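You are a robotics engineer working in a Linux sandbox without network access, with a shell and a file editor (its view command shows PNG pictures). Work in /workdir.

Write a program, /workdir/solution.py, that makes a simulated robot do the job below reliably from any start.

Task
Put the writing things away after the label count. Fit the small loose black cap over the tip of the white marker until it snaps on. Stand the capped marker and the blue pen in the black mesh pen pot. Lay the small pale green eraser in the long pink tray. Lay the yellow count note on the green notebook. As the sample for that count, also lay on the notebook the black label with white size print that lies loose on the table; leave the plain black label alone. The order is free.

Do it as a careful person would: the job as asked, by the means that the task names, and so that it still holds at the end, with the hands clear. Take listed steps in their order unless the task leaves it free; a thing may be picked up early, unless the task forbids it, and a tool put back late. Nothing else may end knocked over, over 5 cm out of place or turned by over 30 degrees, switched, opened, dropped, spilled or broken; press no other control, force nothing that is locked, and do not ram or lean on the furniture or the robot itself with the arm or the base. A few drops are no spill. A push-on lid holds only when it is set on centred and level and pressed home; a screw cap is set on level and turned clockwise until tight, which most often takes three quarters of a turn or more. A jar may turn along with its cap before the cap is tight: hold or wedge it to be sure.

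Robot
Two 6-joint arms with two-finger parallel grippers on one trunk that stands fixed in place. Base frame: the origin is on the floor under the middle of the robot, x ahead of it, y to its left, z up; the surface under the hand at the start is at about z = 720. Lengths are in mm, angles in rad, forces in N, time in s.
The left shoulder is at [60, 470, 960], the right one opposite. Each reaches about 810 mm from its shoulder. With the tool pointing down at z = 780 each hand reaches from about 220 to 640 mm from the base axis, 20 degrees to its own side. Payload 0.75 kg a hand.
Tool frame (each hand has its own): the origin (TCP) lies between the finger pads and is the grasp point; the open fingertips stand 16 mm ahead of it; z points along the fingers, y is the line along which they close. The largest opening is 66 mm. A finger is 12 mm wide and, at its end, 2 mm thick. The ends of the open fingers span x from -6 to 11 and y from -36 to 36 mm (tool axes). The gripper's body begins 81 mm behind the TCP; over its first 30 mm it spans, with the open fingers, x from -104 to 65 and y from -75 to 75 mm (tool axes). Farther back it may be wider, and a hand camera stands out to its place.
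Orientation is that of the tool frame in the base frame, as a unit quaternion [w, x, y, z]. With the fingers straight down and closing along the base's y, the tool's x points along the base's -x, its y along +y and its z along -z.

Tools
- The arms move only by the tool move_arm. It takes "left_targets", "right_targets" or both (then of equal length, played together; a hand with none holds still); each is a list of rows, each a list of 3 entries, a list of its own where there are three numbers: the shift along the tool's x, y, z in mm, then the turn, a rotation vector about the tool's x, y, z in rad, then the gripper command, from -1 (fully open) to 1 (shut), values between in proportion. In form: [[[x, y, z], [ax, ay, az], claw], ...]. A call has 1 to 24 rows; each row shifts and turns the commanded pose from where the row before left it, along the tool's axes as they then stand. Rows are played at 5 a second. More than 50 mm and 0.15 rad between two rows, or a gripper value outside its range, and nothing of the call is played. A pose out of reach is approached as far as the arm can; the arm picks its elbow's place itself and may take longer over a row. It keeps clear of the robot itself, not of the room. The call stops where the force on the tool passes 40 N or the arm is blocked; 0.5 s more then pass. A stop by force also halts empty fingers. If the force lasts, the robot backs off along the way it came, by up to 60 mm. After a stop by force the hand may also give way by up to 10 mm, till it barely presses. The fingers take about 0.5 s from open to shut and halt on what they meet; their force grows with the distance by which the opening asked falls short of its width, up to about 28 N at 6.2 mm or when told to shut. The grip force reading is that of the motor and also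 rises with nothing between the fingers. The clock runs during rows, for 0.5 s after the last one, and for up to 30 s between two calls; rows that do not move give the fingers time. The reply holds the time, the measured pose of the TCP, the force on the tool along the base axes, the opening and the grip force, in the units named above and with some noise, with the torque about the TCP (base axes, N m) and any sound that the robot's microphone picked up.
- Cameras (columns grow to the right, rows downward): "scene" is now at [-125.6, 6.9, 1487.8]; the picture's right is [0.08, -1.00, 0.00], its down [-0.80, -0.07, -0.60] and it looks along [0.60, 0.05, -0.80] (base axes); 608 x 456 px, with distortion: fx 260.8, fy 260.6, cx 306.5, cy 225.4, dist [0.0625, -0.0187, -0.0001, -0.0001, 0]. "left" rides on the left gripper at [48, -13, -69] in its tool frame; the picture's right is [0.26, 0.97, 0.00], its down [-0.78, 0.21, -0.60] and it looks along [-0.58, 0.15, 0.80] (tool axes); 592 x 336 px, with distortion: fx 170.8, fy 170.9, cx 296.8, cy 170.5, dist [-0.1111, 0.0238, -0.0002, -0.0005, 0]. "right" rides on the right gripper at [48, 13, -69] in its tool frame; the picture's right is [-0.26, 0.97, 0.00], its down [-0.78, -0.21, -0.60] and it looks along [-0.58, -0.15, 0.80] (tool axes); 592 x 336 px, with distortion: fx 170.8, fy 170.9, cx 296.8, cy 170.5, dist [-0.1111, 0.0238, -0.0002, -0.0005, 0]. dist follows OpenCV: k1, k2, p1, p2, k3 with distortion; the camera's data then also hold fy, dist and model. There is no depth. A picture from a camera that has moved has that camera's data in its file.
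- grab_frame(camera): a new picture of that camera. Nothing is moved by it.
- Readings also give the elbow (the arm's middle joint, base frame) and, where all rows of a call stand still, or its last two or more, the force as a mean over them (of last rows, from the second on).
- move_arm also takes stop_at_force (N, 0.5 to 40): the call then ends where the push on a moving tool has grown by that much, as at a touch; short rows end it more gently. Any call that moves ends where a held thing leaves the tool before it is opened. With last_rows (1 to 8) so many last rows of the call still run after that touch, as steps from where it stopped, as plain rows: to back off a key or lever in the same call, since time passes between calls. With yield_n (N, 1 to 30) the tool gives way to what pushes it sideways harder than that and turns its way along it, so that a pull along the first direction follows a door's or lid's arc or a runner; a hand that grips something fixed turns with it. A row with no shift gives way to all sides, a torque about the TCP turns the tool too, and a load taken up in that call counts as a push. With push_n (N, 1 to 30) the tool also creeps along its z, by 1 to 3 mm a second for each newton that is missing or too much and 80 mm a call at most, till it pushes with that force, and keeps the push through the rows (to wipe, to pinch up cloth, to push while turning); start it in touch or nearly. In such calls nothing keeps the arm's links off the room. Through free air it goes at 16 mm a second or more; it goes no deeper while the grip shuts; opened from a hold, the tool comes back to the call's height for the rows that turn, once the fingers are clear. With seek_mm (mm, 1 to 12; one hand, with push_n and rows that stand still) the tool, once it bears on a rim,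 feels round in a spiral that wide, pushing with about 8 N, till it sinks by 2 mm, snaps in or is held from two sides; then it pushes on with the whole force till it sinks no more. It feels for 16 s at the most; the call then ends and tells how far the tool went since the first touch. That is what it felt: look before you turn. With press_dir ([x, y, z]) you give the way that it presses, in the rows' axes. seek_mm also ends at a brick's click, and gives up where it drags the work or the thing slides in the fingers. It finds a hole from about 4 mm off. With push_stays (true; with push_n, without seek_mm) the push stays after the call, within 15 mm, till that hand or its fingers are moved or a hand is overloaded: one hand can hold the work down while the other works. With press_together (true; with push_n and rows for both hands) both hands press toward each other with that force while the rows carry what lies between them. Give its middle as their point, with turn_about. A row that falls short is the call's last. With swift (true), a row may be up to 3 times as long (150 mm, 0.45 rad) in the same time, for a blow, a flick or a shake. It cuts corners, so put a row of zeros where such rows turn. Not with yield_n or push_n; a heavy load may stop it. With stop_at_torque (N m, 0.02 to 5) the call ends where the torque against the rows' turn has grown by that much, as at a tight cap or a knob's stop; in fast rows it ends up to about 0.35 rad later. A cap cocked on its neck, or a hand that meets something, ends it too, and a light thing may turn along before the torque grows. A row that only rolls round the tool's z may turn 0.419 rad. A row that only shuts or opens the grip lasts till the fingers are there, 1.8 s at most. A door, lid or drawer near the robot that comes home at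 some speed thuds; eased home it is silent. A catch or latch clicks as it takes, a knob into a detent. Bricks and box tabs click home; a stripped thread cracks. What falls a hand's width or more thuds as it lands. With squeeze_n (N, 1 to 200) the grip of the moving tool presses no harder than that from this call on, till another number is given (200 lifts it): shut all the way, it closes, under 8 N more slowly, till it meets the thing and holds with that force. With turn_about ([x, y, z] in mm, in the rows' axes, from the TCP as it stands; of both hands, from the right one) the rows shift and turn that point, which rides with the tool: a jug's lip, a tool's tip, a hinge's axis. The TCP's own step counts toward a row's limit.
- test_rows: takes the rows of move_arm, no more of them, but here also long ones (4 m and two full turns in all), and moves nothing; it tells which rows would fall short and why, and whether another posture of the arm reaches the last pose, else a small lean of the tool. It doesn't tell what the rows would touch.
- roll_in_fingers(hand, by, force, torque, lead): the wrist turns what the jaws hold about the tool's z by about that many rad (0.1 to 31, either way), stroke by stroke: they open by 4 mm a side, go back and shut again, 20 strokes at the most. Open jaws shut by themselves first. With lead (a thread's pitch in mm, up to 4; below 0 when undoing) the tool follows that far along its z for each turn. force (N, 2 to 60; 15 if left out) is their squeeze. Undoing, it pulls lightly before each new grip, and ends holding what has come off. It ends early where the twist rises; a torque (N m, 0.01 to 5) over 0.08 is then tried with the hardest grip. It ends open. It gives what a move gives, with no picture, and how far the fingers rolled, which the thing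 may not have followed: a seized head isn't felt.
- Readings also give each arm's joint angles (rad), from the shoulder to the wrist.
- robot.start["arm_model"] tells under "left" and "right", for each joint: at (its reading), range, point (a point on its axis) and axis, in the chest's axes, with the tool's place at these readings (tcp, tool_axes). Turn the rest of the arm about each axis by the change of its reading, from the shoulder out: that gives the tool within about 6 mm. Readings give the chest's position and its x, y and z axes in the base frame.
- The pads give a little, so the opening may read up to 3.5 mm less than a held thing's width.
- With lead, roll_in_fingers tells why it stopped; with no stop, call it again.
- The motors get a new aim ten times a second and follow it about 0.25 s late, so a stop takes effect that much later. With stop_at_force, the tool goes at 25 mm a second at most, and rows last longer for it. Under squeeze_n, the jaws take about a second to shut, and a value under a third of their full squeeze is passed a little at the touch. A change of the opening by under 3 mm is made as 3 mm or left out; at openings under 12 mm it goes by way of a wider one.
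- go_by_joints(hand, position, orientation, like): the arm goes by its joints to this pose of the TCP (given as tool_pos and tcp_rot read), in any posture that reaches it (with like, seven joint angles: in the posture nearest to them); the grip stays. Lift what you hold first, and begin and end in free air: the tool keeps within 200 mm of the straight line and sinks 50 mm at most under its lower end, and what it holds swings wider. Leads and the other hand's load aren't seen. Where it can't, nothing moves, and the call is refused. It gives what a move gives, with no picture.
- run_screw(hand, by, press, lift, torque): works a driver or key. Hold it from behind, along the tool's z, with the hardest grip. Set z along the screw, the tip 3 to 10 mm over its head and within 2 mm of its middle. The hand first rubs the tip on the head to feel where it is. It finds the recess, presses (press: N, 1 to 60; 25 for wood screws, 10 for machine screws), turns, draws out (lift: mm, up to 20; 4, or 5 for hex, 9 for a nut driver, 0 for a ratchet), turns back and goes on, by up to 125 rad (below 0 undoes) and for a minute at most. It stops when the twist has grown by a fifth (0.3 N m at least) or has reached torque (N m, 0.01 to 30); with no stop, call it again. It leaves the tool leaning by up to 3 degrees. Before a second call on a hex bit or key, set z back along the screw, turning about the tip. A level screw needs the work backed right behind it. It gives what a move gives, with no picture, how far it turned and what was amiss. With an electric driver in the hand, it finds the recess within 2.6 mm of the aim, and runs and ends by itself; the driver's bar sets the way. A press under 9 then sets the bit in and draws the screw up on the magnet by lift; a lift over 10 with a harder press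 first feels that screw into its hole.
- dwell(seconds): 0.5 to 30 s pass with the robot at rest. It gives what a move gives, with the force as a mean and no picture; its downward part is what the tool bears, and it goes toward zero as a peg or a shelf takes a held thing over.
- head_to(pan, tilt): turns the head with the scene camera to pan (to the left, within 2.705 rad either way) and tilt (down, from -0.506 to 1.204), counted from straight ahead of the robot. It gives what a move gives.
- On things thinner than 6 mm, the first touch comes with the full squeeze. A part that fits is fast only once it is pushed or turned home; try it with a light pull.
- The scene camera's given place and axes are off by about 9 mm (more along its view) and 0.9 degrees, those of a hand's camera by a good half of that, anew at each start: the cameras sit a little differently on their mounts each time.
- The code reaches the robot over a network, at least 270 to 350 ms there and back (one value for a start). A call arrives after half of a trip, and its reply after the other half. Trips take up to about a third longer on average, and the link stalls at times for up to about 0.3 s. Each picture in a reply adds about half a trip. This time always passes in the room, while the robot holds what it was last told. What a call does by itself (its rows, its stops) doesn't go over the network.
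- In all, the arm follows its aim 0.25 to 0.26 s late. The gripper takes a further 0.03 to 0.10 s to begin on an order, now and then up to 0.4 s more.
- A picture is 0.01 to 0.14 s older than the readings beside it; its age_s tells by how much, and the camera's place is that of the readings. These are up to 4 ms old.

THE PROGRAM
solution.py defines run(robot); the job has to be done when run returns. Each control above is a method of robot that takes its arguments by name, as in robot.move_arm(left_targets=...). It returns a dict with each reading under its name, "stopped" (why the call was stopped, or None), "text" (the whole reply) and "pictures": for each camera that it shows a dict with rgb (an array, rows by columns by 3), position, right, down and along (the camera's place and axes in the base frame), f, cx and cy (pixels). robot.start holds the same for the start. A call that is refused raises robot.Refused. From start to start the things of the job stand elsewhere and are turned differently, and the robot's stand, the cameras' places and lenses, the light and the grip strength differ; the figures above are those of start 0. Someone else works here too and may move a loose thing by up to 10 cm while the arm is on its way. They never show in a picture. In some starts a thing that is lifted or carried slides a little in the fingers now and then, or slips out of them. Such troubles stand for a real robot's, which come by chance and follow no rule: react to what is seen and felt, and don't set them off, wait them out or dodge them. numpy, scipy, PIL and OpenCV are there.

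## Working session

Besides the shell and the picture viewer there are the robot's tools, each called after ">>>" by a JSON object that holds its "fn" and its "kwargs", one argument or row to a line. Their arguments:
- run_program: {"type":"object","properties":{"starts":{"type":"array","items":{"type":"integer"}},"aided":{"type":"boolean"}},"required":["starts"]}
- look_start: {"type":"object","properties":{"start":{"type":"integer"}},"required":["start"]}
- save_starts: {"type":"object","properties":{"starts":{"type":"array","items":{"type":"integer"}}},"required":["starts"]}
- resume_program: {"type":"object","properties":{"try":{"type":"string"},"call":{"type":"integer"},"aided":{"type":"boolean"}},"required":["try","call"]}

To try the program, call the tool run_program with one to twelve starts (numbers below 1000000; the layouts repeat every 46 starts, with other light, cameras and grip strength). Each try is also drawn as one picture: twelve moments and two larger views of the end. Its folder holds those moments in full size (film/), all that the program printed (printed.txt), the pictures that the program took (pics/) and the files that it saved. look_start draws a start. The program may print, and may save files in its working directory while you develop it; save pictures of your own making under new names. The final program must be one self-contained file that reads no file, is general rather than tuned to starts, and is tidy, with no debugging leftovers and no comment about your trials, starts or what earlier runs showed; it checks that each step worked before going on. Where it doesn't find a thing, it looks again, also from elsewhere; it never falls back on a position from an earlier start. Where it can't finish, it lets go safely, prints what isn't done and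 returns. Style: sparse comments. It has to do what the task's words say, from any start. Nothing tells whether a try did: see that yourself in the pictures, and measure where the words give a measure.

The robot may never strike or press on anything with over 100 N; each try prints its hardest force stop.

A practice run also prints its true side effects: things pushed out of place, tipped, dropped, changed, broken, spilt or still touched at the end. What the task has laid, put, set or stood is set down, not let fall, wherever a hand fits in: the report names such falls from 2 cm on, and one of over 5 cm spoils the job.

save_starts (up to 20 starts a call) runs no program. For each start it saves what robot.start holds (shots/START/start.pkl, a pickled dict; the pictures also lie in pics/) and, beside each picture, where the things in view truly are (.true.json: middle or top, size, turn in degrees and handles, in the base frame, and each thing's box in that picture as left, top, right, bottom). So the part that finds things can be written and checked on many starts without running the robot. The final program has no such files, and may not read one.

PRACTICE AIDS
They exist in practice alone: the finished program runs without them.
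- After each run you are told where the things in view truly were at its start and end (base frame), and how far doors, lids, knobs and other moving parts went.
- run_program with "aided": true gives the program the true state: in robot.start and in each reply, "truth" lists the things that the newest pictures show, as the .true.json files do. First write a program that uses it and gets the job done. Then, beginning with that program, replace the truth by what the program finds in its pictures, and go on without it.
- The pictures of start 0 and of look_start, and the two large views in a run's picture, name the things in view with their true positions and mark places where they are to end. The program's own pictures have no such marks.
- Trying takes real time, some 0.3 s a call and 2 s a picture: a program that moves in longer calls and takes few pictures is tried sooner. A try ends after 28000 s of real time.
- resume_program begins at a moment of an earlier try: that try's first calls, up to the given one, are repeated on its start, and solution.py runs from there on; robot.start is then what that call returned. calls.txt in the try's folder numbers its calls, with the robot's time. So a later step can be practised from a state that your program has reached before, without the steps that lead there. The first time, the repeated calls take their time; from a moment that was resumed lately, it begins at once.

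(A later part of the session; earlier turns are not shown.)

>>> {"fn": "run_program", "kwargs": {
  "starts": [74,77,66,78,79,80,81,83,85],
  "aided": true
}}

```text
start 74: the program ran to its end; ended at 1081 s after 453 calls; force stops 0; side effects: none; picture: runs/031_start74/film.png
truly, at the start (base frame, mm): marker pen middle [414.0, -1.0, 727.0], turned -90.0 degrees; pen pot top [352.0, -221.0, 724.0], turned -165.0 degrees; pen middle [356.0, 83.0, 725.0], turned -20.0 degrees; eraser middle [251.0, -186.0, 723.0], turned -140.0 degrees; pen tray top [475.0, -285.0, 724.0], turned -90.0 degrees; count note middle [450.0, 10.0, 720.0], its own corners [[421.0, 23.0, 721.0], [436.0, -18.0, 720.0], [479.0, -3.0, 721.0], [465.0, 38.0, 721.0]], 100% lying open; notebook middle [308.0, 279.0, 726.0], turned 46.0 degrees; lone size label middle [410.0, -100.0, 721.0], its own corners [[396.0, -98.0, 721.0], [401.0, -111.0, 721.0], [424.0, -102.0, 721.0], [419.0, -89.0, 721.0]], 100% lying open; pen pot middle [352.0, -221.0, 769.0], turned -165.0 degrees; marker cap middle [289.0, -130.0, 736.0], turned -90.0 degrees; long pink tray middle [475.0, -285.0, 725.0], turned -90.0 degrees; xxxl size label middle [542.0, 132.0, 728.0], its own corners [[548.0, 144.0, 730.0], [536.0, 143.0, 725.0], [535.0, 120.0, 726.0], [548.0, 120.0, 733.0]], 100% lying open; xxxl size label middle [548.0, 124.0, 729.0], its own corners [[544.0, 137.0, 727.0], [557.0, 135.0, 731.0], [553.0, 111.0, 731.0], [540.0, 113.0, 728.0]], 100% lying open; xxxl size label middle [555.0, 186.0, 730.0], its own corners [[559.0, 172.0, 731.0], [568.0, 182.0, 733.0], [552.0, 199.0, 728.0], [542.0, 189.0, 728.0]], 100% lying open; xxxl size label middle [561.0, 157.0, 732.0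], its own corners [[548.0, 155.0, 733.0], [557.0, 144.0, 734.0], [575.0, 160.0, 730.0], [565.0, 171.0, 731.0]], 100% lying open; xxxl size label middle [567.0, 144.0, 729.0], its own corners [[574.0, 133.0, 728.0], [580.0, 145.0, 728.0], [559.0, 155.0, 730.0], [553.0, 143.0, 731.0]], 100% lying open
truly, at the end (base frame, mm): marker pen middle [375.0, -222.0, 788.0], turned 168.0 degrees; pen pot top [353.0, -221.0, 724.0], turned -165.0 degrees; pen middle [331.0, -221.0, 792.0], turned -2.0 degrees; eraser middle [476.0, -187.0, 727.0], turned -91.0 degrees; pen tray top [475.0, -285.0, 724.0], turned -90.0 degrees; count note middle [351.0, 246.0, 734.0], its own corners [[325.0, 265.0, 735.0], [330.0, 222.0, 735.0], [376.0, 227.0, 733.0], [371.0, 271.0, 733.0]], 100% lying open; notebook middle [308.0, 279.0, 726.0], turned 46.0 degrees; lone size label middle [306.0, 281.0, 734.0], its own corners [[292.0, 283.0, 734.0], [297.0, 270.0, 734.0], [320.0, 279.0, 734.0], [314.0, 292.0, 734.0]], 100% lying open; marker cap middle [387.0, -223.0, 843.0], turned -72.0 degrees; count slip middle [400.0, -650.0, 720.0], its own corners [[388.0, -642.0, 721.0], [394.0, -663.0, 721.0], [411.0, -659.0, 721.0], [406.0, -637.0, 721.0]], 100% lying open; pen pot middle [353.0, -221.0, 769.0], turned -165.0 degrees; filled mailing bag middle [570.0, -463.0, 765.0]; long pink tray middle [475.0, -285.0, 725.0], turned -90.0 degrees
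eraser: the eraser isn't seen where it was put
Everything is put away.

start 77: the program ran to its end; ended at 1060 s after 444 calls; force stops 0; side effects: none; picture: runs/031_start77/film.png
truly, at the start (base frame, mm): marker pen middle [464.0, -1.0, 727.0], turned -90.0 degrees; pen pot top [308.0, -218.0, 724.0], turned 178.0 degrees; pen middle [338.0, 57.0, 725.0], turned -10.0 degrees; eraser middle [330.0, -357.0, 723.0], turned 92.0 degrees; pen tray top [525.0, -285.0, 724.0], turned -90.0 degrees; count note middle [500.0, 10.0, 720.0], its own corners [[471.0, 23.0, 721.0], [486.0, -18.0, 720.0], [529.0, -3.0, 721.0], [515.0, 38.0, 721.0]], 100% lying open; notebook middle [355.0, 244.0, 726.0], turned 111.0 degrees; lone size label middle [460.0, -100.0, 721.0], its own corners [[446.0, -98.0, 721.0], [451.0, -111.0, 721.0], [474.0, -102.0, 721.0], [469.0, -89.0, 721.0]], 100% lying open; long pink tray middle [525.0, -285.0, 725.0], turned -90.0 degrees; filled mailing bag middle [620.0, -463.0, 765.0]; pen pot middle [308.0, -218.0, 769.0], turned 178.0 degrees; marker cap middle [339.0, -130.0, 736.0], turned -90.0 degrees; sack of cloth offcuts middle [721.0, -424.0, 770.0], turned -90.0 degrees; count slip middle [450.0, -650.0, 720.0], its own corners [[438.0, -642.0, 721.0], [444.0, -663.0, 721.0], [461.0, -659.0, 721.0], [456.0, -637.0, 721.0]], 100% lying open; number 7 tub middle [728.0, -134.0, 742.0], turned -101.0 degrees; xxxl size label middle [592.0, 132.0, 728.0], its own corners [[598.0, 144.0, 730.0], [586.0, 143.0, 725.0], [585.0, 120.0, 726.0], [598.0, 120.0, 733.0]], 100% lying open
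truly, at the end (base frame, mm): marker pen middle [332.0, -207.0, 788.0], turned -28.0 degrees; pen pot top [315.0, -217.0, 724.0], turned -178.0 degrees; pen middle [302.0, -237.0, 793.0], turned 59.0 degrees; pen tray top [525.0, -285.0, 724.0], turned -90.0 degrees; count note middle [422.0, 236.0, 734.0], its own corners [[394.0, 249.0, 735.0], [408.0, 208.0, 735.0], [451.0, 222.0, 733.0], [437.0, 264.0, 733.0]], 100% lying open; notebook middle [355.0, 244.0, 726.0], turned 111.0 degrees; lone size label middle [357.0, 245.0, 734.0], its own corners [[343.0, 247.0, 734.0], [348.0, 234.0, 734.0], [370.0, 244.0, 734.0], [365.0, 257.0, 734.0]], 100% lying open; marker cap middle [333.0, -207.0, 845.0], turned 78.0 degrees; pen pot middle [315.0, -217.0, 769.0], turned -178.0 degrees; long pink tray middle [525.0, -285.0, 725.0], turned -90.0 degrees; filled mailing bag middle [620.0, -463.0, 765.0]
Everything is put away.

start 66: the program ran to its end; ended at 1122 s after 470 calls; force stops 0; side effects: none; picture: runs/031_start66/film.png
truly, at the start (base frame, mm): marker pen middle [414.0, -51.0, 727.0], turned -90.0 degrees; pen pot top [314.0, -339.0, 724.0], turned 143.0 degrees; pen middle [227.0, -117.0, 725.0], turned 97.0 degrees; eraser middle [337.0, -189.0, 723.0], turned 119.0 degrees; pen tray top [476.0, -335.0, 724.0], turned -90.0 degrees; count note middle [450.0, -40.0, 720.0], its own corners [[421.0, -27.0, 721.0], [436.0, -68.0, 720.0], [479.0, -53.0, 721.0], [465.0, -12.0, 721.0]], 100% lying open; notebook middle [302.0, 180.0, 726.0], turned -172.0 degrees; lone size label middle [410.0, -150.0, 721.0], its own corners [[396.0, -148.0, 721.0], [401.0, -161.0, 721.0], [424.0, -152.0, 721.0], [419.0, -139.0, 721.0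]], 100% lying open; pen pot middle [314.0, -339.0, 769.0], turned 143.0 degrees; marker cap middle [289.0, -180.0, 736.0], turned -90.0 degrees; long pink tray middle [476.0, -335.0, 725.0], turned -90.0 degrees; xxxl size label middle [542.0, 82.0, 728.0], its own corners [[548.0, 94.0, 730.0], [536.0, 94.0, 725.0], [535.0, 70.0, 726.0], [548.0, 70.0, 733.0]], 100% lying open; xxxl size label middle [550.0, 114.0, 729.0], its own corners [[559.0, 124.0, 730.0], [545.0, 127.0, 729.0], [541.0, 103.0, 728.0], [554.0, 101.0, 730.0]], 100% lying open; xxxl size label middle [555.0, 136.0, 730.0], its own corners [[559.0, 122.0, 731.0], [568.0, 132.0, 733.0], [552.0, 149.0, 728.0], [542.0, 139.0, 728.0]], 100% lying open; tape tag middle [533.0, -140.0, 721.0], turned -72.0 degrees; xxxl size label middle [569.0, 57.0, 730.0], its own corners [[580.0, 67.0, 730.0], [582.0, 53.0, 730.0], [559.0, 48.0, 729.0], [556.0, 62.0, 731.0]], 100% lying open
truly, at the end (base frame, mm): marker pen middle [304.0, -318.0, 788.0], turned 91.0 degrees; pen pot top [314.0, -339.0, 724.0], turned 143.0 degrees; pen middle [337.0, -329.0, 793.0], turned -147.0 degrees; pen tray top [476.0, -335.0, 724.0], turned -90.0 degrees; count note middle [306.0, 126.0, 734.0], its own corners [[276.0, 138.0, 735.0], [292.0, 97.0, 735.0], [335.0, 114.0, 733.0], [319.0, 155.0, 733.0]], 100% lying open; notebook middle [302.0, 180.0, 726.0], turned -172.0 degrees; lone size label middle [302.0, 183.0, 734.0], its own corners [[289.0, 185.0, 734.0], [294.0, 172.0, 734.0], [316.0, 181.0, 734.0], [311.0, 194.0, 734.0]], 100% lying open; marker cap middle [298.0, -307.0, 843.0], turned -176.0 degrees; pen pot middle [314.0, -339.0, 769.0], turned 143.0 degrees; long pink tray middle [476.0, -335.0, 725.0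], turned -90.0 degrees; count slip middle [400.0, -700.0, 720.0], its own corners [[389.0, -692.0, 721.0], [394.0, -713.0, 721.0], [411.0, -708.0, 721.0], [406.0, -687.0, 721.0]], 100% lying open; filled mailing bag middle [570.0, -513.0, 765.0]
Everything is put away.

start 78: the program ran to its end; ended at 1099 s after 472 calls; force stops 0; side effects: none; picture: runs/031_start78/film.png
truly, at the start (base frame, mm): marker pen middle [464.0, -51.0, 727.0], turned -90.0 degrees; pen pot top [420.0, -295.0, 724.0], turned -35.0 degrees; pen middle [312.0, 28.0, 725.0], turned -15.0 degrees; eraser middle [285.0, -395.0, 723.0], turned 2.0 degrees; pen tray top [525.0, -335.0, 724.0], turned -90.0 degrees; count note middle [500.0, -40.0, 720.0], its own corners [[471.0, -27.0, 721.0], [486.0, -68.0, 720.0], [529.0, -53.0, 721.0], [515.0, -12.0, 721.0]], 100% lying open; notebook middle [369.0, 197.0, 726.0], turned -132.0 degrees; lone size label middle [460.0, -150.0, 721.0], its own corners [[446.0, -148.0, 721.0], [451.0, -161.0, 721.0], [474.0, -152.0, 721.0], [469.0, -139.0, 721.0]], 100% lying open; pen pot middle [420.0, -295.0, 769.0], turned -35.0 degrees; marker cap middle [339.0, -180.0, 736.0], turned -90.0 degrees; long pink tray middle [525.0, -335.0, 725.0], turned -90.0 degrees; tape tag middle [583.0, -140.0, 721.0], turned -72.0 degrees; filled mailing bag middle [620.0, -513.0, 765.0]; xxxl size label middle [592.0, 82.0, 728.0], its own corners [[598.0, 94.0, 730.0], [586.0, 93.0, 725.0], [585.0, 70.0, 726.0], [598.0, 70.0, 733.0]], 100% lying open; xxxl size label middle [619.0, 57.0, 730.0], its own corners [[630.0, 66.0, 730.0], [632.0, 53.0, 730.0], [609.0, 48.0, 729.0], [606.0, 62.0, 731.0]], 100% lying open; stray blank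 label middle [652.0, -108.0, 721.0], its own corners [[640.0, -115.0, 721.0], [652.0, -122.0, 721.0], [664.0, -100.0, 721.0], [651.0, -94.0, 721.0]], 100% lying open
truly, at the end (base frame, mm): marker pen middle [422.0, -271.0, 788.0], turned -165.0 degrees; pen middle [408.0, -316.0, 792.0], turned 48.0 degrees; pen tray top [525.0, -335.0, 724.0], turned -90.0 degrees; count note middle [400.0, 141.0, 734.0], its own corners [[371.0, 155.0, 735.0], [385.0, 113.0, 735.0], [429.0, 127.0, 733.0], [415.0, 169.0, 733.0]], 100% lying open; notebook middle [369.0, 197.0, 726.0], turned -132.0 degrees; lone size label middle [371.0, 194.0, 734.0], its own corners [[358.0, 196.0, 734.0], [363.0, 183.0, 734.0], [385.0, 191.0, 734.0], [380.0, 204.0, 734.0]], 100% lying open; marker cap middle [423.0, -258.0, 843.0], turned 161.0 degrees; pen pot middle [420.0, -294.0, 769.0], turned -34.0 degrees; long pink tray middle [525.0, -335.0, 725.0], turned -90.0 degrees; filled mailing bag middle [620.0, -513.0, 765.0]
Everything is put away.

start 79: the program ran to its end; ended at 1035 s after 444 calls; force stops 0; side effects: none; picture: runs/031_start79/film.png
truly, at the start (base frame, mm): marker pen middle [464.0, -1.0, 727.0], turned -90.0 degrees; pen pot top [410.0, -243.0, 724.0], turned 6.0 degrees; pen middle [456.0, 58.0, 725.0], turned 176.0 degrees; eraser middle [324.0, -223.0, 723.0], turned -176.0 degrees; pen tray top [504.0, -259.0, 724.0], turned 92.0 degrees; count note middle [500.0, 10.0, 720.0], its own corners [[471.0, 23.0, 721.0], [486.0, -18.0, 720.0], [529.0, -3.0, 721.0], [515.0, 38.0, 721.0]], 100% lying open; notebook middle [402.0, 228.0, 726.0], turned -120.0 degrees; lone size label middle [460.0, -100.0, 721.0], its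 own corners [[446.0, -98.0, 721.0], [451.0, -111.0, 721.0], [474.0, -102.0, 721.0], [469.0, -89.0, 721.0]], 100% lying open; xxxl size label middle [592.0, 132.0, 728.0], its own corners [[598.0, 144.0, 730.0], [586.0, 143.0, 725.0], [585.0, 120.0, 726.0], [598.0, 120.0, 733.0]], 100% lying open; xxxl size label middle [619.0, 107.0, 730.0], its own corners [[630.0, 116.0, 730.0], [632.0, 103.0, 730.0], [609.0, 98.0, 729.0], [606.0, 112.0, 731.0]], 100% lying open; marker cap middle [339.0, -130.0, 736.0], turned -90.0 degrees; xxxl size label middle [605.0, 186.0, 730.0], its own corners [[609.0, 172.0, 731.0], [618.0, 182.0, 733.0], [602.0, 199.0, 728.0], [592.0, 189.0, 728.0]], 100% lying open; pen pot middle [410.0, -243.0, 769.0], turned 6.0 degrees; square number 8 tub middle [650.0, 156.0, 756.0], turned -90.0 degrees; xxxl size label middle [635.0, 186.0, 731.0], its own corners [[621.0, 187.0, 731.0], [629.0, 199.0, 732.0], [649.0, 185.0, 731.0], [641.0, 174.0, 730.0]], 100% lying open; xxxl size label middle [657.0, 107.0, 732.0], its own corners [[662.0, 120.0, 735.0], [671.0, 109.0, 733.0], [652.0, 95.0, 730.0], [643.0, 106.0, 731.0]], 100% lying open
truly, at the end (base frame, mm): marker pen middle [418.0, -227.0, 788.0], turned 75.0 degrees; pen pot top [407.0, -246.0, 724.0], turned 2.0 degrees; pen middle [400.0, -238.0, 783.0], turned -115.0 degrees; count note middle [356.0, 270.0, 733.0], its own corners [[327.0, 283.0, 735.0], [341.0, 241.0, 735.0], [385.0, 257.0, 733.0], [370.0, 298.0, 733.0]], 100% lying open; notebook middle [402.0, 228.0, 726.0], turned -120.0 degrees; lone size label middle [399.0, 224.0, 734.0], its own corners [[386.0, 226.0, 734.0], [391.0, 213.0, 734.0], [413.0, 221.0, 734.0], [408.0, 234.0, 734.0]], 100% lying open; marker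 cap middle [425.0, -215.0, 843.0], turned 152.0 degrees; pen pot middle [407.0, -246.0, 769.0], turned 2.0 degrees; count slip middle [450.0, -650.0, 720.0], its own corners [[438.0, -642.0, 721.0], [444.0, -663.0, 721.0], [461.0, -659.0, 721.0], [456.0, -637.0, 721.0]], 100% lying open; long pink tray middle [504.0, -259.0, 725.0], turned 92.0 degrees; filled mailing bag middle [620.0, -463.0, 765.0]
Everything is put away.

start 80: the program ran to its end; ended at 1111 s after 458 calls; force stops 0; side effects: none; picture: runs/031_start80/film.png
truly, at the start (base frame, mm): marker pen middle [414.0, -51.0, 727.0], turned -90.0 degrees; pen pot top [392.0, -216.0, 724.0], turned -88.0 degrees; pen middle [315.0, 53.0, 725.0], turned 9.0 degrees; eraser middle [421.0, -300.0, 723.0], turned 144.0 degrees; pen tray top [476.0, -335.0, 724.0], turned -90.0 degrees; count note middle [450.0, -40.0, 720.0], its own corners [[421.0, -27.0, 721.0], [436.0, -68.0, 720.0], [479.0, -53.0, 721.0], [465.0, -12.0, 721.0]], 100% lying open; notebook middle [359.0, 237.0, 726.0], turned 171.0 degrees; lone size label middle [410.0, -150.0, 721.0], its own corners [[396.0, -148.0, 721.0], [401.0, -161.0, 721.0], [424.0, -152.0, 721.0], [419.0, -139.0, 721.0]], 100% lying open; pen pot middle [392.0, -216.0, 769.0], turned -88.0 degrees; marker cap middle [289.0, -180.0, 736.0], turned -90.0 degrees; long pink tray middle [476.0, -335.0, 725.0], turned -90.0 degrees; tape tag middle [533.0, -140.0, 721.0], turned -72.0 degrees; stray blank label middle [602.0, -108.0, 721.0], its own corners [[590.0, -115.0, 721.0], [602.0, -122.0, 721.0], [614.0, -100.0, 721.0], [601.0, -94.0, 721.0]], 100% lying open; number 7 tub middle [678.0, -184.0, 742.0], turned -101.0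 degrees; xxxl size label middle [542.0, 82.0, 728.0], its own corners [[548.0, 94.0, 730.0], [536.0, 94.0, 725.0], [535.0, 70.0, 726.0], [548.0, 70.0, 733.0]], 100% lying open; xxxl size label middle [550.0, 114.0, 729.0], its own corners [[559.0, 124.0, 730.0], [545.0, 127.0, 729.0], [541.0, 103.0, 728.0], [554.0, 101.0, 730.0]], 100% lying open
truly, at the end (base frame, mm): marker pen middle [419.0, -214.0, 788.0], turned -14.0 degrees; pen pot top [396.0, -214.0, 724.0], turned -88.0 degrees; pen middle [371.0, -215.0, 792.0], turned -5.0 degrees; eraser middle [474.0, -303.0, 727.0], turned 90.0 degrees; pen tray top [475.0, -335.0, 724.0], turned -90.0 degrees; count note middle [381.0, 294.0, 733.0], its own corners [[353.0, 309.0, 734.0], [365.0, 267.0, 734.0], [409.0, 280.0, 733.0], [397.0, 322.0, 733.0]], 100% lying open; notebook middle [359.0, 237.0, 726.0], turned 171.0 degrees; lone size label middle [351.0, 235.0, 734.0], its own corners [[337.0, 237.0, 734.0], [343.0, 224.0, 734.0], [365.0, 233.0, 734.0], [359.0, 246.0, 734.0]], 100% lying open; marker cap middle [432.0, -214.0, 843.0], turned 63.0 degrees; long pink tray middle [475.0, -335.0, 725.0], turned -90.0 degrees; pen pot middle [396.0, -214.0, 769.0], turned -88.0 degrees; count slip middle [400.0, -700.0, 720.0], its own corners [[389.0, -692.0, 721.0], [394.0, -713.0, 721.0], [411.0, -708.0, 721.0], [406.0, -687.0, 721.0]], 100% lying open; filled mailing bag middle [570.0, -513.0, 765.0]
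Everything is put away.

start 81: the program ran to its end; ended at 1121 s after 486 calls; force stops 0; side effects: none; picture: runs/031_start81/film.png
truly, at the start (base frame, mm): marker pen middle [464.0, -51.0, 727.0], turned -90.0 degrees; pen pot top [434.0, -320.0, 724.0], turned -120.0 degrees; pen middle [281.0, 24.0, 725.0], turned 26.0 degrees; eraser middle [252.0, -306.0, 723.0], turned 17.0 degrees; pen tray top [534.0, -292.0, 724.0], turned -91.0 degrees; count note middle [500.0, -40.0, 720.0], its own corners [[471.0, -27.0, 721.0], [486.0, -68.0, 720.0], [529.0, -53.0, 721.0], [515.0, -12.0, 721.0]], 100% lying open; notebook middle [355.0, 214.0, 726.0], turned -5.0 degrees; lone size label middle [460.0, -150.0, 721.0], its own corners [[446.0, -148.0, 721.0], [451.0, -161.0, 721.0], [474.0, -152.0, 721.0], [469.0, -139.0, 721.0]], 100% lying open; pen pot middle [434.0, -320.0, 769.0], turned -120.0 degrees; marker cap middle [339.0, -180.0, 736.0], turned -90.0 degrees; xxxl size label middle [592.0, 82.0, 728.0], its own corners [[598.0, 94.0, 730.0], [586.0, 94.0, 725.0], [585.0, 70.0, 726.0], [598.0, 70.0, 733.0]], 100% lying open; xxxl size label middle [605.0, 136.0, 730.0], its own corners [[609.0, 122.0, 731.0], [618.0, 132.0, 733.0], [602.0, 149.0, 728.0], [592.0, 139.0, 728.0]], 100% lying open; xxxl size label middle [630.0, 84.0, 730.0], its own corners [[631.0, 98.0, 729.0], [643.0, 91.0, 728.0], [630.0, 70.0, 731.0], [618.0, 78.0, 732.0]], 100% lying open; xxxl size label middle [635.0, 136.0, 731.0], its own corners [[621.0, 137.0, 731.0], [629.0, 149.0, 732.0], [649.0, 135.0, 731.0], [641.0, 124.0, 730.0]], 100% lying open; square number 8 tub middle [649.0, 107.0, 756.0], turned -90.0 degrees; long pink tray middle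 [534.0, -292.0, 725.0], turned -91.0 degrees
truly, at the end (base frame, mm): marker pen middle [415.0, -331.0, 788.0], turned -165.0 degrees; pen middle [458.0, -309.0, 793.0], turned -148.0 degrees; pen tray top [534.0, -292.0, 724.0], turned -91.0 degrees; count note middle [376.0, 178.0, 733.0], its own corners [[347.0, 192.0, 734.0], [360.0, 150.0, 734.0], [404.0, 164.0, 733.0], [391.0, 206.0, 733.0]], 100% lying open; notebook middle [355.0, 214.0, 726.0], turned -5.0 degrees; lone size label middle [360.0, 234.0, 735.0], its own corners [[347.0, 237.0, 734.0], [351.0, 224.0, 734.0], [373.0, 231.0, 734.0], [368.0, 244.0, 734.0]], 100% lying open; marker cap middle [402.0, -338.0, 842.0], turned -76.0 degrees; pen pot middle [434.0, -320.0, 769.0], turned -120.0 degrees; long pink tray middle [534.0, -292.0, 725.0], turned -91.0 degrees; filled mailing bag middle [620.0, -513.0, 765.0]
Everything is put away.

start 83: the program ran to its end; ended at 1060 s after 449 calls; force stops 0; side effects: none; picture: runs/031_start83/film.png
truly, at the start (base frame, mm): marker pen middle [414.0, 49.0, 727.0], turned -90.0 degrees; pen pot top [391.0, -246.0, 724.0], turned 19.0 degrees; pen middle [253.0, 53.0, 725.0], turned -65.0 degrees; eraser middle [281.0, -279.0, 723.0], turned -20.0 degrees; pen tray top [476.0, -235.0, 724.0], turned -90.0 degrees; count note middle [450.0, 60.0, 720.0], its own corners [[421.0, 73.0, 721.0], [436.0, 32.0, 720.0], [479.0, 47.0, 721.0], [465.0, 88.0, 721.0]], 100% lying open; notebook middle [320.0, 327.0, 726.0], turned -10.0 degrees; lone size label middle [410.0, -50.0, 721.0], its own corners [[396.0, -48.0, 721.0], [401.0, -61.0, 721.0], [424.0, -52.0, 721.0], [419.0, -39.0, 721.0]], 100% lying open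; pen pot middle [391.0, -246.0, 769.0], turned 19.0 degrees; xxxl size label middle [542.0, 182.0, 728.0], its own corners [[548.0, 194.0, 730.0], [536.0, 194.0, 725.0], [535.0, 170.0, 726.0], [548.0, 170.0, 733.0]], 100% lying open; xxxl size label middle [555.0, 236.0, 730.0], its own corners [[559.0, 222.0, 731.0], [568.0, 232.0, 733.0], [552.0, 249.0, 728.0], [542.0, 239.0, 728.0]], 100% lying open; xxxl size label middle [569.0, 157.0, 730.0], its own corners [[580.0, 167.0, 730.0], [582.0, 153.0, 730.0], [559.0, 148.0, 729.0], [556.0, 162.0, 731.0]], 100% lying open; square number 8 tub middle [599.0, 207.0, 756.0], turned -90.0 degrees; marker cap middle [289.0, -80.0, 736.0], turned -90.0 degrees; long pink tray middle [476.0, -235.0, 725.0], turned -90.0 degrees; xxxl size label middle [585.0, 236.0, 731.0], its own corners [[571.0, 237.0, 731.0], [579.0, 249.0, 732.0], [599.0, 235.0, 731.0], [591.0, 224.0, 730.0]], 100% lying open
truly, at the end (base frame, mm): marker pen middle [385.0, -272.0, 789.0], turned -140.0 degrees; pen pot top [391.0, -246.0, 724.0], turned 19.0 degrees; pen middle [393.0, -231.0, 788.0], turned -100.0 degrees; pen tray top [475.0, -235.0, 724.0], turned -90.0 degrees; count note middle [363.0, 381.0, 734.0], its own corners [[334.0, 393.0, 735.0], [349.0, 352.0, 735.0], [393.0, 368.0, 733.0], [377.0, 409.0, 733.0]], 100% lying open; notebook middle [320.0, 327.0, 726.0], turned -10.0 degrees; lone size label middle [338.0, 305.0, 735.0], its own corners [[328.0, 314.0, 734.0], [326.0, 300.0, 734.0], [349.0, 296.0, 734.0], [351.0, 310.0, 734.0]], 100% lying open; marker cap middle [381.0, -277.0, 845.0], turned -63.0 degrees; count slip middle [400.0, -600.0, 720.0], its own corners [[389.0, -592.0, 721.0], [394.0, -613.0, 721.0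], [411.0, -608.0, 721.0], [406.0, -587.0, 721.0]], 100% lying open; pen pot middle [391.0, -246.0, 769.0], turned 19.0 degrees; filled mailing bag middle [570.0, -413.0, 765.0]; long pink tray middle [475.0, -235.0, 725.0], turned -90.0 degrees
Everything is put away.

start 85: the program ran to its end; ended at 1061 s after 442 calls; force stops 0; side effects: none; picture: runs/031_start85/film.png
truly, at the start (base frame, mm): marker pen middle [464.0, -1.0, 727.0], turned -90.0 degrees; pen pot top [423.0, -269.0, 724.0], turned -152.0 degrees; pen middle [269.0, -39.0, 725.0], turned -136.0 degrees; eraser middle [337.0, -215.0, 723.0], turned -106.0 degrees; pen tray top [526.0, -285.0, 724.0], turned -90.0 degrees; count note middle [500.0, 10.0, 720.0], its own corners [[471.0, 23.0, 721.0], [486.0, -18.0, 720.0], [529.0, -3.0, 721.0], [515.0, 38.0, 721.0]], 100% lying open; notebook middle [402.0, 334.0, 726.0], turned 158.0 degrees; lone size label middle [460.0, -100.0, 721.0], its own corners [[446.0, -98.0, 721.0], [451.0, -111.0, 721.0], [474.0, -102.0, 721.0], [469.0, -89.0, 721.0]], 100% lying open; pen pot middle [423.0, -269.0, 769.0], turned -152.0 degrees; long pink tray middle [526.0, -285.0, 725.0], turned -90.0 degrees; marker cap middle [339.0, -130.0, 736.0], turned -90.0 degrees; tape tag middle [583.0, -90.0, 721.0], turned -72.0 degrees; filled mailing bag middle [620.0, -463.0, 765.0]; number 7 tub middle [728.0, -134.0, 742.0], turned -101.0 degrees; sack of cloth offcuts middle [721.0, -424.0, 770.0], turned -90.0 degrees; xxxl size label middle [592.0, 132.0, 728.0], its own corners [[598.0, 144.0, 730.0], [586.0, 144.0, 725.0], [585.0, 120.0, 726.0], [598.0, 120.0, 733.0]], 100% lying open
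truly, at the end (base frame, mm): marker pen middle [415.0, -248.0, 788.0], turned 101.0 degrees; pen pot top [423.0, -269.0, 724.0], turned -152.0 degrees; pen middle [445.0, -258.0, 793.0], turned -153.0 degrees; count note middle [453.0, 376.0, 733.0], its own corners [[424.0, 389.0, 735.0], [440.0, 348.0, 735.0], [482.0, 364.0, 733.0], [467.0, 405.0, 733.0]], 100% lying open; notebook middle [402.0, 334.0, 726.0], turned 158.0 degrees; lone size label middle [398.0, 335.0, 734.0], its own corners [[384.0, 337.0, 734.0], [389.0, 324.0, 734.0], [411.0, 332.0, 734.0], [406.0, 345.0, 734.0]], 100% lying open; marker cap middle [408.0, -236.0, 843.0], turned -130.0 degrees; pen pot middle [423.0, -269.0, 769.0], turned -152.0 degrees; count slip middle [450.0, -650.0, 720.0], its own corners [[439.0, -642.0, 721.0], [444.0, -663.0, 721.0], [461.0, -658.0, 721.0], [456.0, -637.0, 721.0]], 100% lying open; long pink tray middle [526.0, -285.0, 725.0], turned -90.0 degrees; filled mailing bag middle [620.0, -463.0, 765.0]
Everything is put away.
```

```bash
cd /workdir; cat dev/last.py | head -40; python3 dev/last.py runs/031_* 2>&1 | cut -c1-220; ls runs/031_start74; for s in 74 77 66 78 79 80 81 83 85; do echo "== $s"; grep -h "!!\|missed\|STOP\|job \|heard" runs/031_start$s/dbg.txt | cut -c1-130 | tr '\n' ';' | cut -c1-900; echo; done
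```

```text
import pickle,sys,numpy as np
np.set_printoptions(precision=0,suppress=True)
for run in sys.argv[1:]:
    D=pickle.load(open(f'{run}/log.pkl','rb')); T={}
    for n,kw,rep in D['log']:
        for t in rep.get('truth') or []:
            if 'centre' in t: T[t['name']]=t
    tr=T['long pink tray']; a=np.radians(tr['yaw']); e=np.array(T['eraser']['centre'])-tr['centre']
    print(run,'eraser in tray frame',np.array([e[0]*np.cos(a)+e[1]*np.sin(a),-e[0]*np.sin(a)+e[1]*np.cos(a),e[2]]),'tilts',[T[k].get('tilt') for k in('eraser','pen','marker pen','pen pot')],'tops',T['count note']['top_z'],T['lone size label']['top_z'],'cap-marker',np.linalg.norm(np.array(T['marker cap']['centre'])-T['marker pen']['centre']).round(1))
runs/031_start66 eraser in tray frame [-140.    2.    2.] tilts [0, 90, 13, 0] tops 735.0 734.0 cap-marker 56.4
runs/031_start74 eraser in tray frame [-98.   1.   2.] tilts [0, 79, 14, 0] tops 735.0 734.0 cap-marker 56.3
runs/031_start77 eraser in tray frame [-45.   2.   2.] tilts [0, 90, 0, 0] tops 735.0 734.0 cap-marker 57.0
runs/031_start78 eraser in tray frame [-100.    3.    2.] tilts [0, 75, 13, 0] tops 735.0 734.0 cap-marker 56.5
runs/031_start79 eraser in tray frame [138.   1.   2.] tilts [0, 81, 13, 0] tops 735.0 734.0 cap-marker 56.7
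runs/031_start80 eraser in tray frame [-32.  -1.   2.] tilts [0, 79, 12, 0] tops 734.0 734.0 cap-marker 56.5
runs/031_start81 eraser in tray frame [-41.   0.   2.] tilts [0, 87, 15, 0] tops 734.0 736.0 cap-marker 56.0
runs/031_start83 eraser in tray frame [-57.   0.   2.] tilts [0, 92, 5, 0] tops 735.0 736.0 cap-marker 56.4
runs/031_start85 eraser in tray frame [-114.   -1.    2.] tilts [0, 104, 13, 0] tops 735.0 734.0 cap-marker 56.7
cal.pkl
calls.txt
dbg.txt
film
film.png
log.pkl
pics
printed.txt
solution.py
== 74
[38|89] job eraser;[58|0]  !! confirm Trouble the eraser isn't seen where it was put;[94|246] job label;[94|246]  !! pick Blocked no room or reach for the left hand;[169|427] job capped marker;[283|681] job pen;[379|892] job note;[379|892]  !! pick Blocked no room or reach for the left hand;

== 77
[38|87] job eraser;[88|232] job label;[88|232]  !! pick Blocked no room or reach for the left hand;[161|409] job capped marker;[274|666] job pen;[367|868] job note;[367|868]  !! pick Blocked no room or reach for the left hand;

== 66
[38|89] job eraser;[91|236] job label;[91|236]  !! pick Blocked no room or reach for the left hand;[167|416] job capped marker;[281|663] job pen;[281|663]  !! pick Blocked no room or reach for the left hand;[391|919] job note;[391|919]  !! pick Blocked no room or reach for the left hand;[419|992]  STOP left stopped in row 4 (left hand): the held thing left the tool; the commanded pose is now the measured one;

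== 78
[38|87] job eraser;[91|234] job label;[91|234]  !! pick Blocked no room or reach for the left hand;[171|420] job capped marker;[171|420]  !! pick Blocked no room or reach for the left hand;[303|702] job pen;[390|894] job note;[390|894]  !! pick Blocked no room or reach for the left hand;[422|974]  STOP left stopped in row 4 (left hand): the held thing left the tool; the commanded pose is now the measured one;

== 79
[38|86] job eraser;[93|236] job label;[93|236]  !! pick Blocked no room or reach for the left hand;[163|410] job capped marker;[279|656] job pen;[364|846] job note;[364|846]  !! pick Blocked no room or reach for the left hand;[395|913]  STOP left stopped in row 3 (left hand): the held thing left the tool; the commanded pose is now the measured one;

== 80
[38|88] job eraser;[97|252] job label;[97|252]  !! pick Blocked no room or reach for the left hand;[174|439] job capped marker;[287|692] job pen;[380|907] job note;[380|907]  !! pick Blocked no room or reach for the left hand;[407|977]  STOP left stopped in row 3 (left hand): the held thing left the tool; the commanded pose is now the measured one;

== 81
[38|87] job eraser;[93|238] job label;[93|238]  !! pick Blocked no room or reach for the left hand;[130|326]  missed label;[187|445] job capped marker;[187|445]  !! pick Blocked no room or reach for the left hand;[319|727] job pen;[408|920] job note;[408|920]  !! pick Blocked no room or reach for the left hand;

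== 83
[38|87] job eraser;[91|236] job label;[91|236]  !! pick Blocked no room or reach for the left hand;[130|325]  missed label;[139|339]  STOP left stopped in row 3 (left hand): the held thing left the tool; the commanded pose is now the measured one;[186|444] job capped marker;[297|686] job pen;[385|888] job note;

== 85
[38|86] job eraser;[96|251] job label;[96|251]  !! pick Blocked no room or reach for the left hand;[170|426] job capped marker;[283|673] job pen;[368|869] job note;[368|869]  !! pick Blocked no room or reach for the left hand;
```

View /workdir/runs/031_start74/film.png

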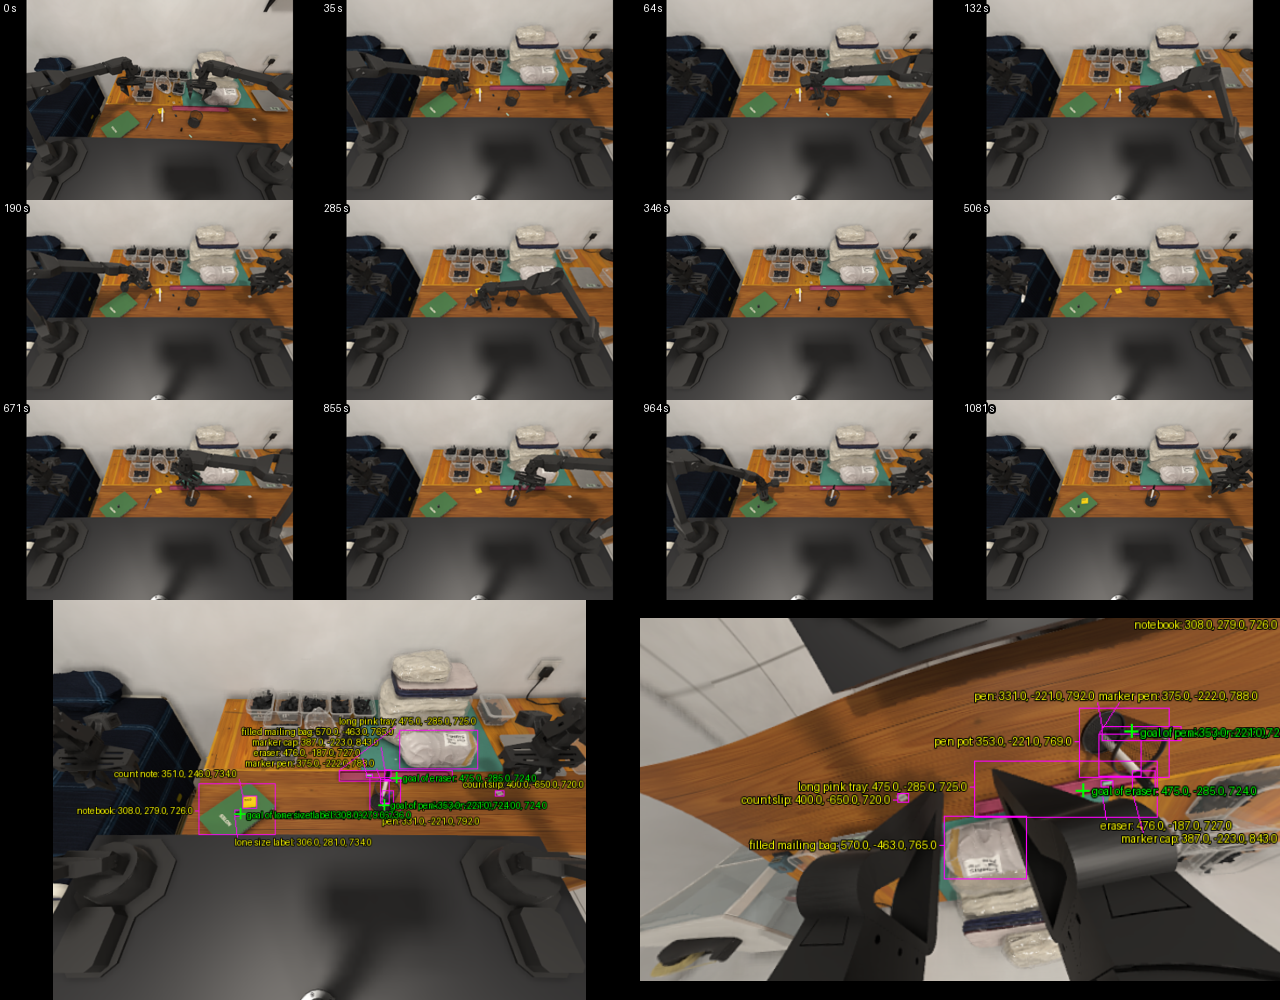

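```bash
cd /workdir; sed -n 12,48p runs/031_start74/dbg.txt | cut -c1-200; echo; grep -n -B14 -A16 "missed label" runs/031_start81/dbg.txt | cut -c1-200;  grep -n -B14 -A16 "missed label" runs/031_start83/dbg.txt | cut -c1-200
```

```text
[38|89]    cap [ 286.6 -130.6  736.5] yaw 0 up 90 m 0.81 true [289.0, -130.0, 736.0] 
[38|89] job eraser
[38|89] pick right eraser
[40|0]  refind 1.18 eraser [ 247.4 -185.4  723.5] yaw 42 up 0 m 0.85 true [251.0, -186.0, 723.0]
[47|135]  lowered right p [ 246.1 -184.6  726.6] lean 25 w 31.9 g 0.1 F [-0.9, -2.2, 13.0] miss [0.4 2.1 1.9]
[50|140]  holding right True 7.6
[50|140] picked right p [ 246.9 -181.9  756.9] lean 24 w 7.6 g 33.2 F [7.3, 14.1, -10.3]
[50|140] set_down right eraser
[52|0]  holding right True 7.6
[52|0]  refind 1.79 tray [ 470.4 -287.2  725.5] yaw 90 up 0 m 0.76 true [475.0, -285.0, 725.0]
[57|154] set right p [ 468.5 -188.8  783.4] lean 25 w 18.6 g 0.1 F [5.9, 6.0, -9.2]
[57|154] confirm eraser
[58|0]  !! confirm Trouble the eraser isn't seen where it was put
[58|0] recover
[60|158] take_stock
[94|246]  bare, capped 0.94 0.74
[94|246]    notebook [310.8 280.6 726.5] yaw 45 up 0 m 0.86 true [308.0, 279.0, 726.0] 
[94|246]    tray [ 471.7 -287.2  725.5] yaw 90 up 0 m 0.82 true [475.0, -285.0, 725.0] 
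[94|246]    pot [ 348.3 -221.7  769. ] yaw 0 up 90 m 0.70 true [352.0, -221.0, 769.0] 
[94|246]    marker [412.5  -2.3 726.7] yaw -1 up 0 m 0.94 true [414.0, -1.0, 727.0] 
[94|246]    pen [354.9  83.2 724.8] yaw 160 up 0 m 0.90 true [356.0, 83.0, 725.0] 
[94|246]    label [ 407.3 -101.3  720.3] yaw 21 up 0 m 0.91 true [410.0, -100.0, 721.0] 
[94|246]    note [448.2   8.5 720.3] yaw 19 up 0 m 0.87 true [450.0, 10.0, 720.0] 
[94|246]    cap [ 286.2 -130.6  736.5] yaw 0 up 90 m 0.80 true [289.0, -130.0, 736.0] 
[94|246]    eraser [ 472.4 -189.1  727.5] yaw 97 up 0 m 0.77 true [476.0, -187.0, 727.0] DONE
[94|246] job label
[94|246] pick left label
[94|246]  !! pick Blocked no room or reach for the left hand
[94|246] slide
[97|0]  refind 0.96 label [ 407.  -100.5  720.3] yaw 21 up 0 m 0.92 true [410.0, -100.0, 721.0]
[103|279]  lowered right p [ 407.4 -100.2  722.3] lean 0 w 9.1 g 0.1 F [-3.0, -2.6, 5.5] miss [ 0.4  0.3 -0.2]
[108|0]  refind 1.49 label [302.8 -34.  720.3] yaw 19 up 0 m 0.93 true [305.0, -34.0, 721.0]
[108|0] pick left label
[113|0]  refind 0.85 label [303.6 -33.9 720.3] yaw 20 up 0 m 0.89 true [305.0, -34.0, 721.0]
[119|314]  lowered left p [303.4 -34.2 723.3] lean 1 w 33.1 g 0.0 F [-7.0, 15.6, 5.7] miss [-0.2 -0.3  1.3]
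[121|317]  roll 0.21 [-0.8 -1.  -3.2]
[126|0]  share 0.50432044

34-[93|238]    cap [ 341.9 -179.8  736.5] yaw 0 up 90 m 0.79 true [339.0, -180.0, 736.0] 
35-[93|238]    eraser [ 538.2 -254.   727.5] yaw 99 up 0 m 0.69 true [535.0, -251.0, 727.0] DONE
36-[93|238] job label
37-[93|238] pick left label
38-[93|238]  !! pick Blocked no room or reach for the left hand
39-[93|238] slide
40-[96|0]  refind 0.68 label [ 462.7 -150.2  720.3] yaw 21 up 0 m 0.83 true [460.0, -150.0, 721.0]
41-[101|269]  lowered right p [ 462.3 -152.   722.3] lean 1 w 9.4 g 0.1 F [-14.6, -11.8, 4.6] miss [-0.4 -1.9 -0.2]
42-[107|0]  refind 0.77 label [322.2 -13.8 720.3] yaw 20 up 0 m 0.83 true [319.0, -13.0, 721.0]
43-[107|0] pick left label
44-[112|0]  refind 0.6 label [322.7 -13.7 720.3] yaw 20 up 0 m 0.79 true [319.0, -13.0, 721.0]
45-[120|309]  lowered left p [323.3 -14.5 723. ] lean 0 w 33.1 g 0.0 F [2.3, -4.7, 2.2] miss [ 0.6 -0.8  1. ]
46-[121|311]  roll 0.09 [-0.7  1.7 -2.6]
47-[127|0]  share 0.0
48:[130|326]  missed label
49-[132|0]  refind 0.64 label [322.8 -13.1 720.3] yaw 19 up 0 m 0.73 true [321.0, -12.0, 722.0]
50-[138|337]  lowered left p [322.4 -13.  721.1] lean 0 w 33.5 g 0.1 F [-6.0, 10.0, 6.2] miss [-0.3  0.1 -0.8]
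51-[140|340]  roll 0.29 [-0.3  0.2 -2.8]
52-[145|0]  share 0.95255536
53-[145|0] picked left p [323.9 -14.9 769.7] lean 1 w 22.0 g 0.1 F [2.5, -4.8, -9.5]
54-[145|0] set_down left label
55-[147|0]  holding left True 22.0
56-[147|0]  refind 2.31 notebook [361.2 212.3 726.5] yaw 176 up 0 m 0.53 true [355.0, 214.0, 726.0]
57-[152|360] set left p [367.3 228.5 794.9] lean 1 w 33.5 g 0.1 F [-2.9, 0.5, -10.5]
58-[152|360] confirm label
59-[153|0] confirmed label [363.4 233.1 733.3] yaw 17 up 0 m 0.81 true [360.0, 234.0, 735.0]
60-[153|0] take_stock
61-[187|445]  bare, capped 0.91 0.7
62-[187|445]    notebook [360.5 213.3 726.5] yaw 175 up 0 m 0.84 true [355.0, 214.0, 726.0] 
63-[187|445]    tray [ 535.6 -297.6  725.5] yaw 89 up 0 m 0.72 true [534.0, -292.0, 725.0] 
64-[187|445]    pot [ 435.9 -319.6  769. ] yaw 0 up 90 m 0.65 true [434.0, -320.0, 769.0] 
34-[91|236]    cap [288.9 -81.1 736.5] yaw 0 up 90 m 0.81 true [289.0, -80.0, 736.0] 
35-[91|236]    eraser [ 473.  -180.1  727.5] yaw 96 up 0 m 0.78 true [475.0, -178.0, 727.0] DONE
36-[91|236] job label
37-[91|236] pick left label
38-[91|236]  !! pick Blocked no room or reach for the left hand
39-[91|236] slide
40-[94|0]  refind 1.02 label [408.6 -52.2 720.3] yaw 20 up 0 m 0.82 true [410.0, -50.0, 721.0]
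41-[101|272]  lowered right p [408.  -51.7 720.9] lean 0 w 9.6 g 0.1 F [-10.0, -12.0, 5.4] miss [-0.6  0.4 -1.6]
42-[107|0]  refind 3.22 label [345.8 -14.  720.3] yaw 21 up 0 m 0.82 true [347.0, -12.0, 721.0]
43-[107|0] pick left label
44-[112|0]  refind 0.93 label [346.5 -13.6 720.3] yaw 20 up 0 m 0.85 true [347.0, -12.0, 721.0]
45-[118|306]  lowered left p [347.3 -13.8 722.5] lean 0 w 33.1 g 0.1 F [-11.1, 19.7, 7.1] miss [ 0.7 -0.2  0.6]
46-[121|310]  roll -0.16 [ 0.1  1.1 -3.3]
47-[127|0]  share 0.0
48:[130|325]  missed label
49-[132|0]  refind 2.43 label [348.9 -13.  720.3] yaw 20 up 0 m 0.75 true [348.0, -11.0, 722.0]
50-[136|333]  lowered left p [349.1 -13.1 722. ] lean 0 w 33.6 g 0.0 F [-11.9, 19.5, 5.6] miss [ 0.2 -0.1  0. ]
51-[137|335]  roll -0.19 [ 0.5 -0.4 -3.2]
52-[139|339]  STOP left stopped in row 3 (left hand): the held thing left the tool; the commanded pose is now the measured one
53-[141|0]  share 0.87695193
54-[141|0] picked left p [354.4 -20.4 783.3] lean 2 w 23.5 g 0.0 F [-1.1, 2.8, -8.9]
55-[141|0] set_down left label
56-[143|0]  holding left True 23.5
57-[143|0]  refind 1.54 notebook [325.2 323.6 726.5] yaw 171 up 0 m 0.65 true [320.0, 327.0, 726.0]
58-[150|357] set left p [338.7 301.1 791.5] lean 0 w 33.1 g 0.0 F [-0.3, 1.6, -11.4]
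59-[150|357] confirm label
60-[151|0] confirmed label [340.6 301.8 733.3] yaw -11 up 0 m 0.71 true [338.0, 305.0, 735.0]
61-[151|0] take_stock
62-[186|444]  bare, capped 0.92 0.75
63-[186|444]    notebook [324.5 324.1 726.5] yaw 170 up 0 m 0.93 true [320.0, 327.0, 726.0] 
64-[186|444]    tray [ 473.4 -238.6  725.5] yaw 90 up 0 m 0.77 true [475.0, -235.0, 725.0] 
```

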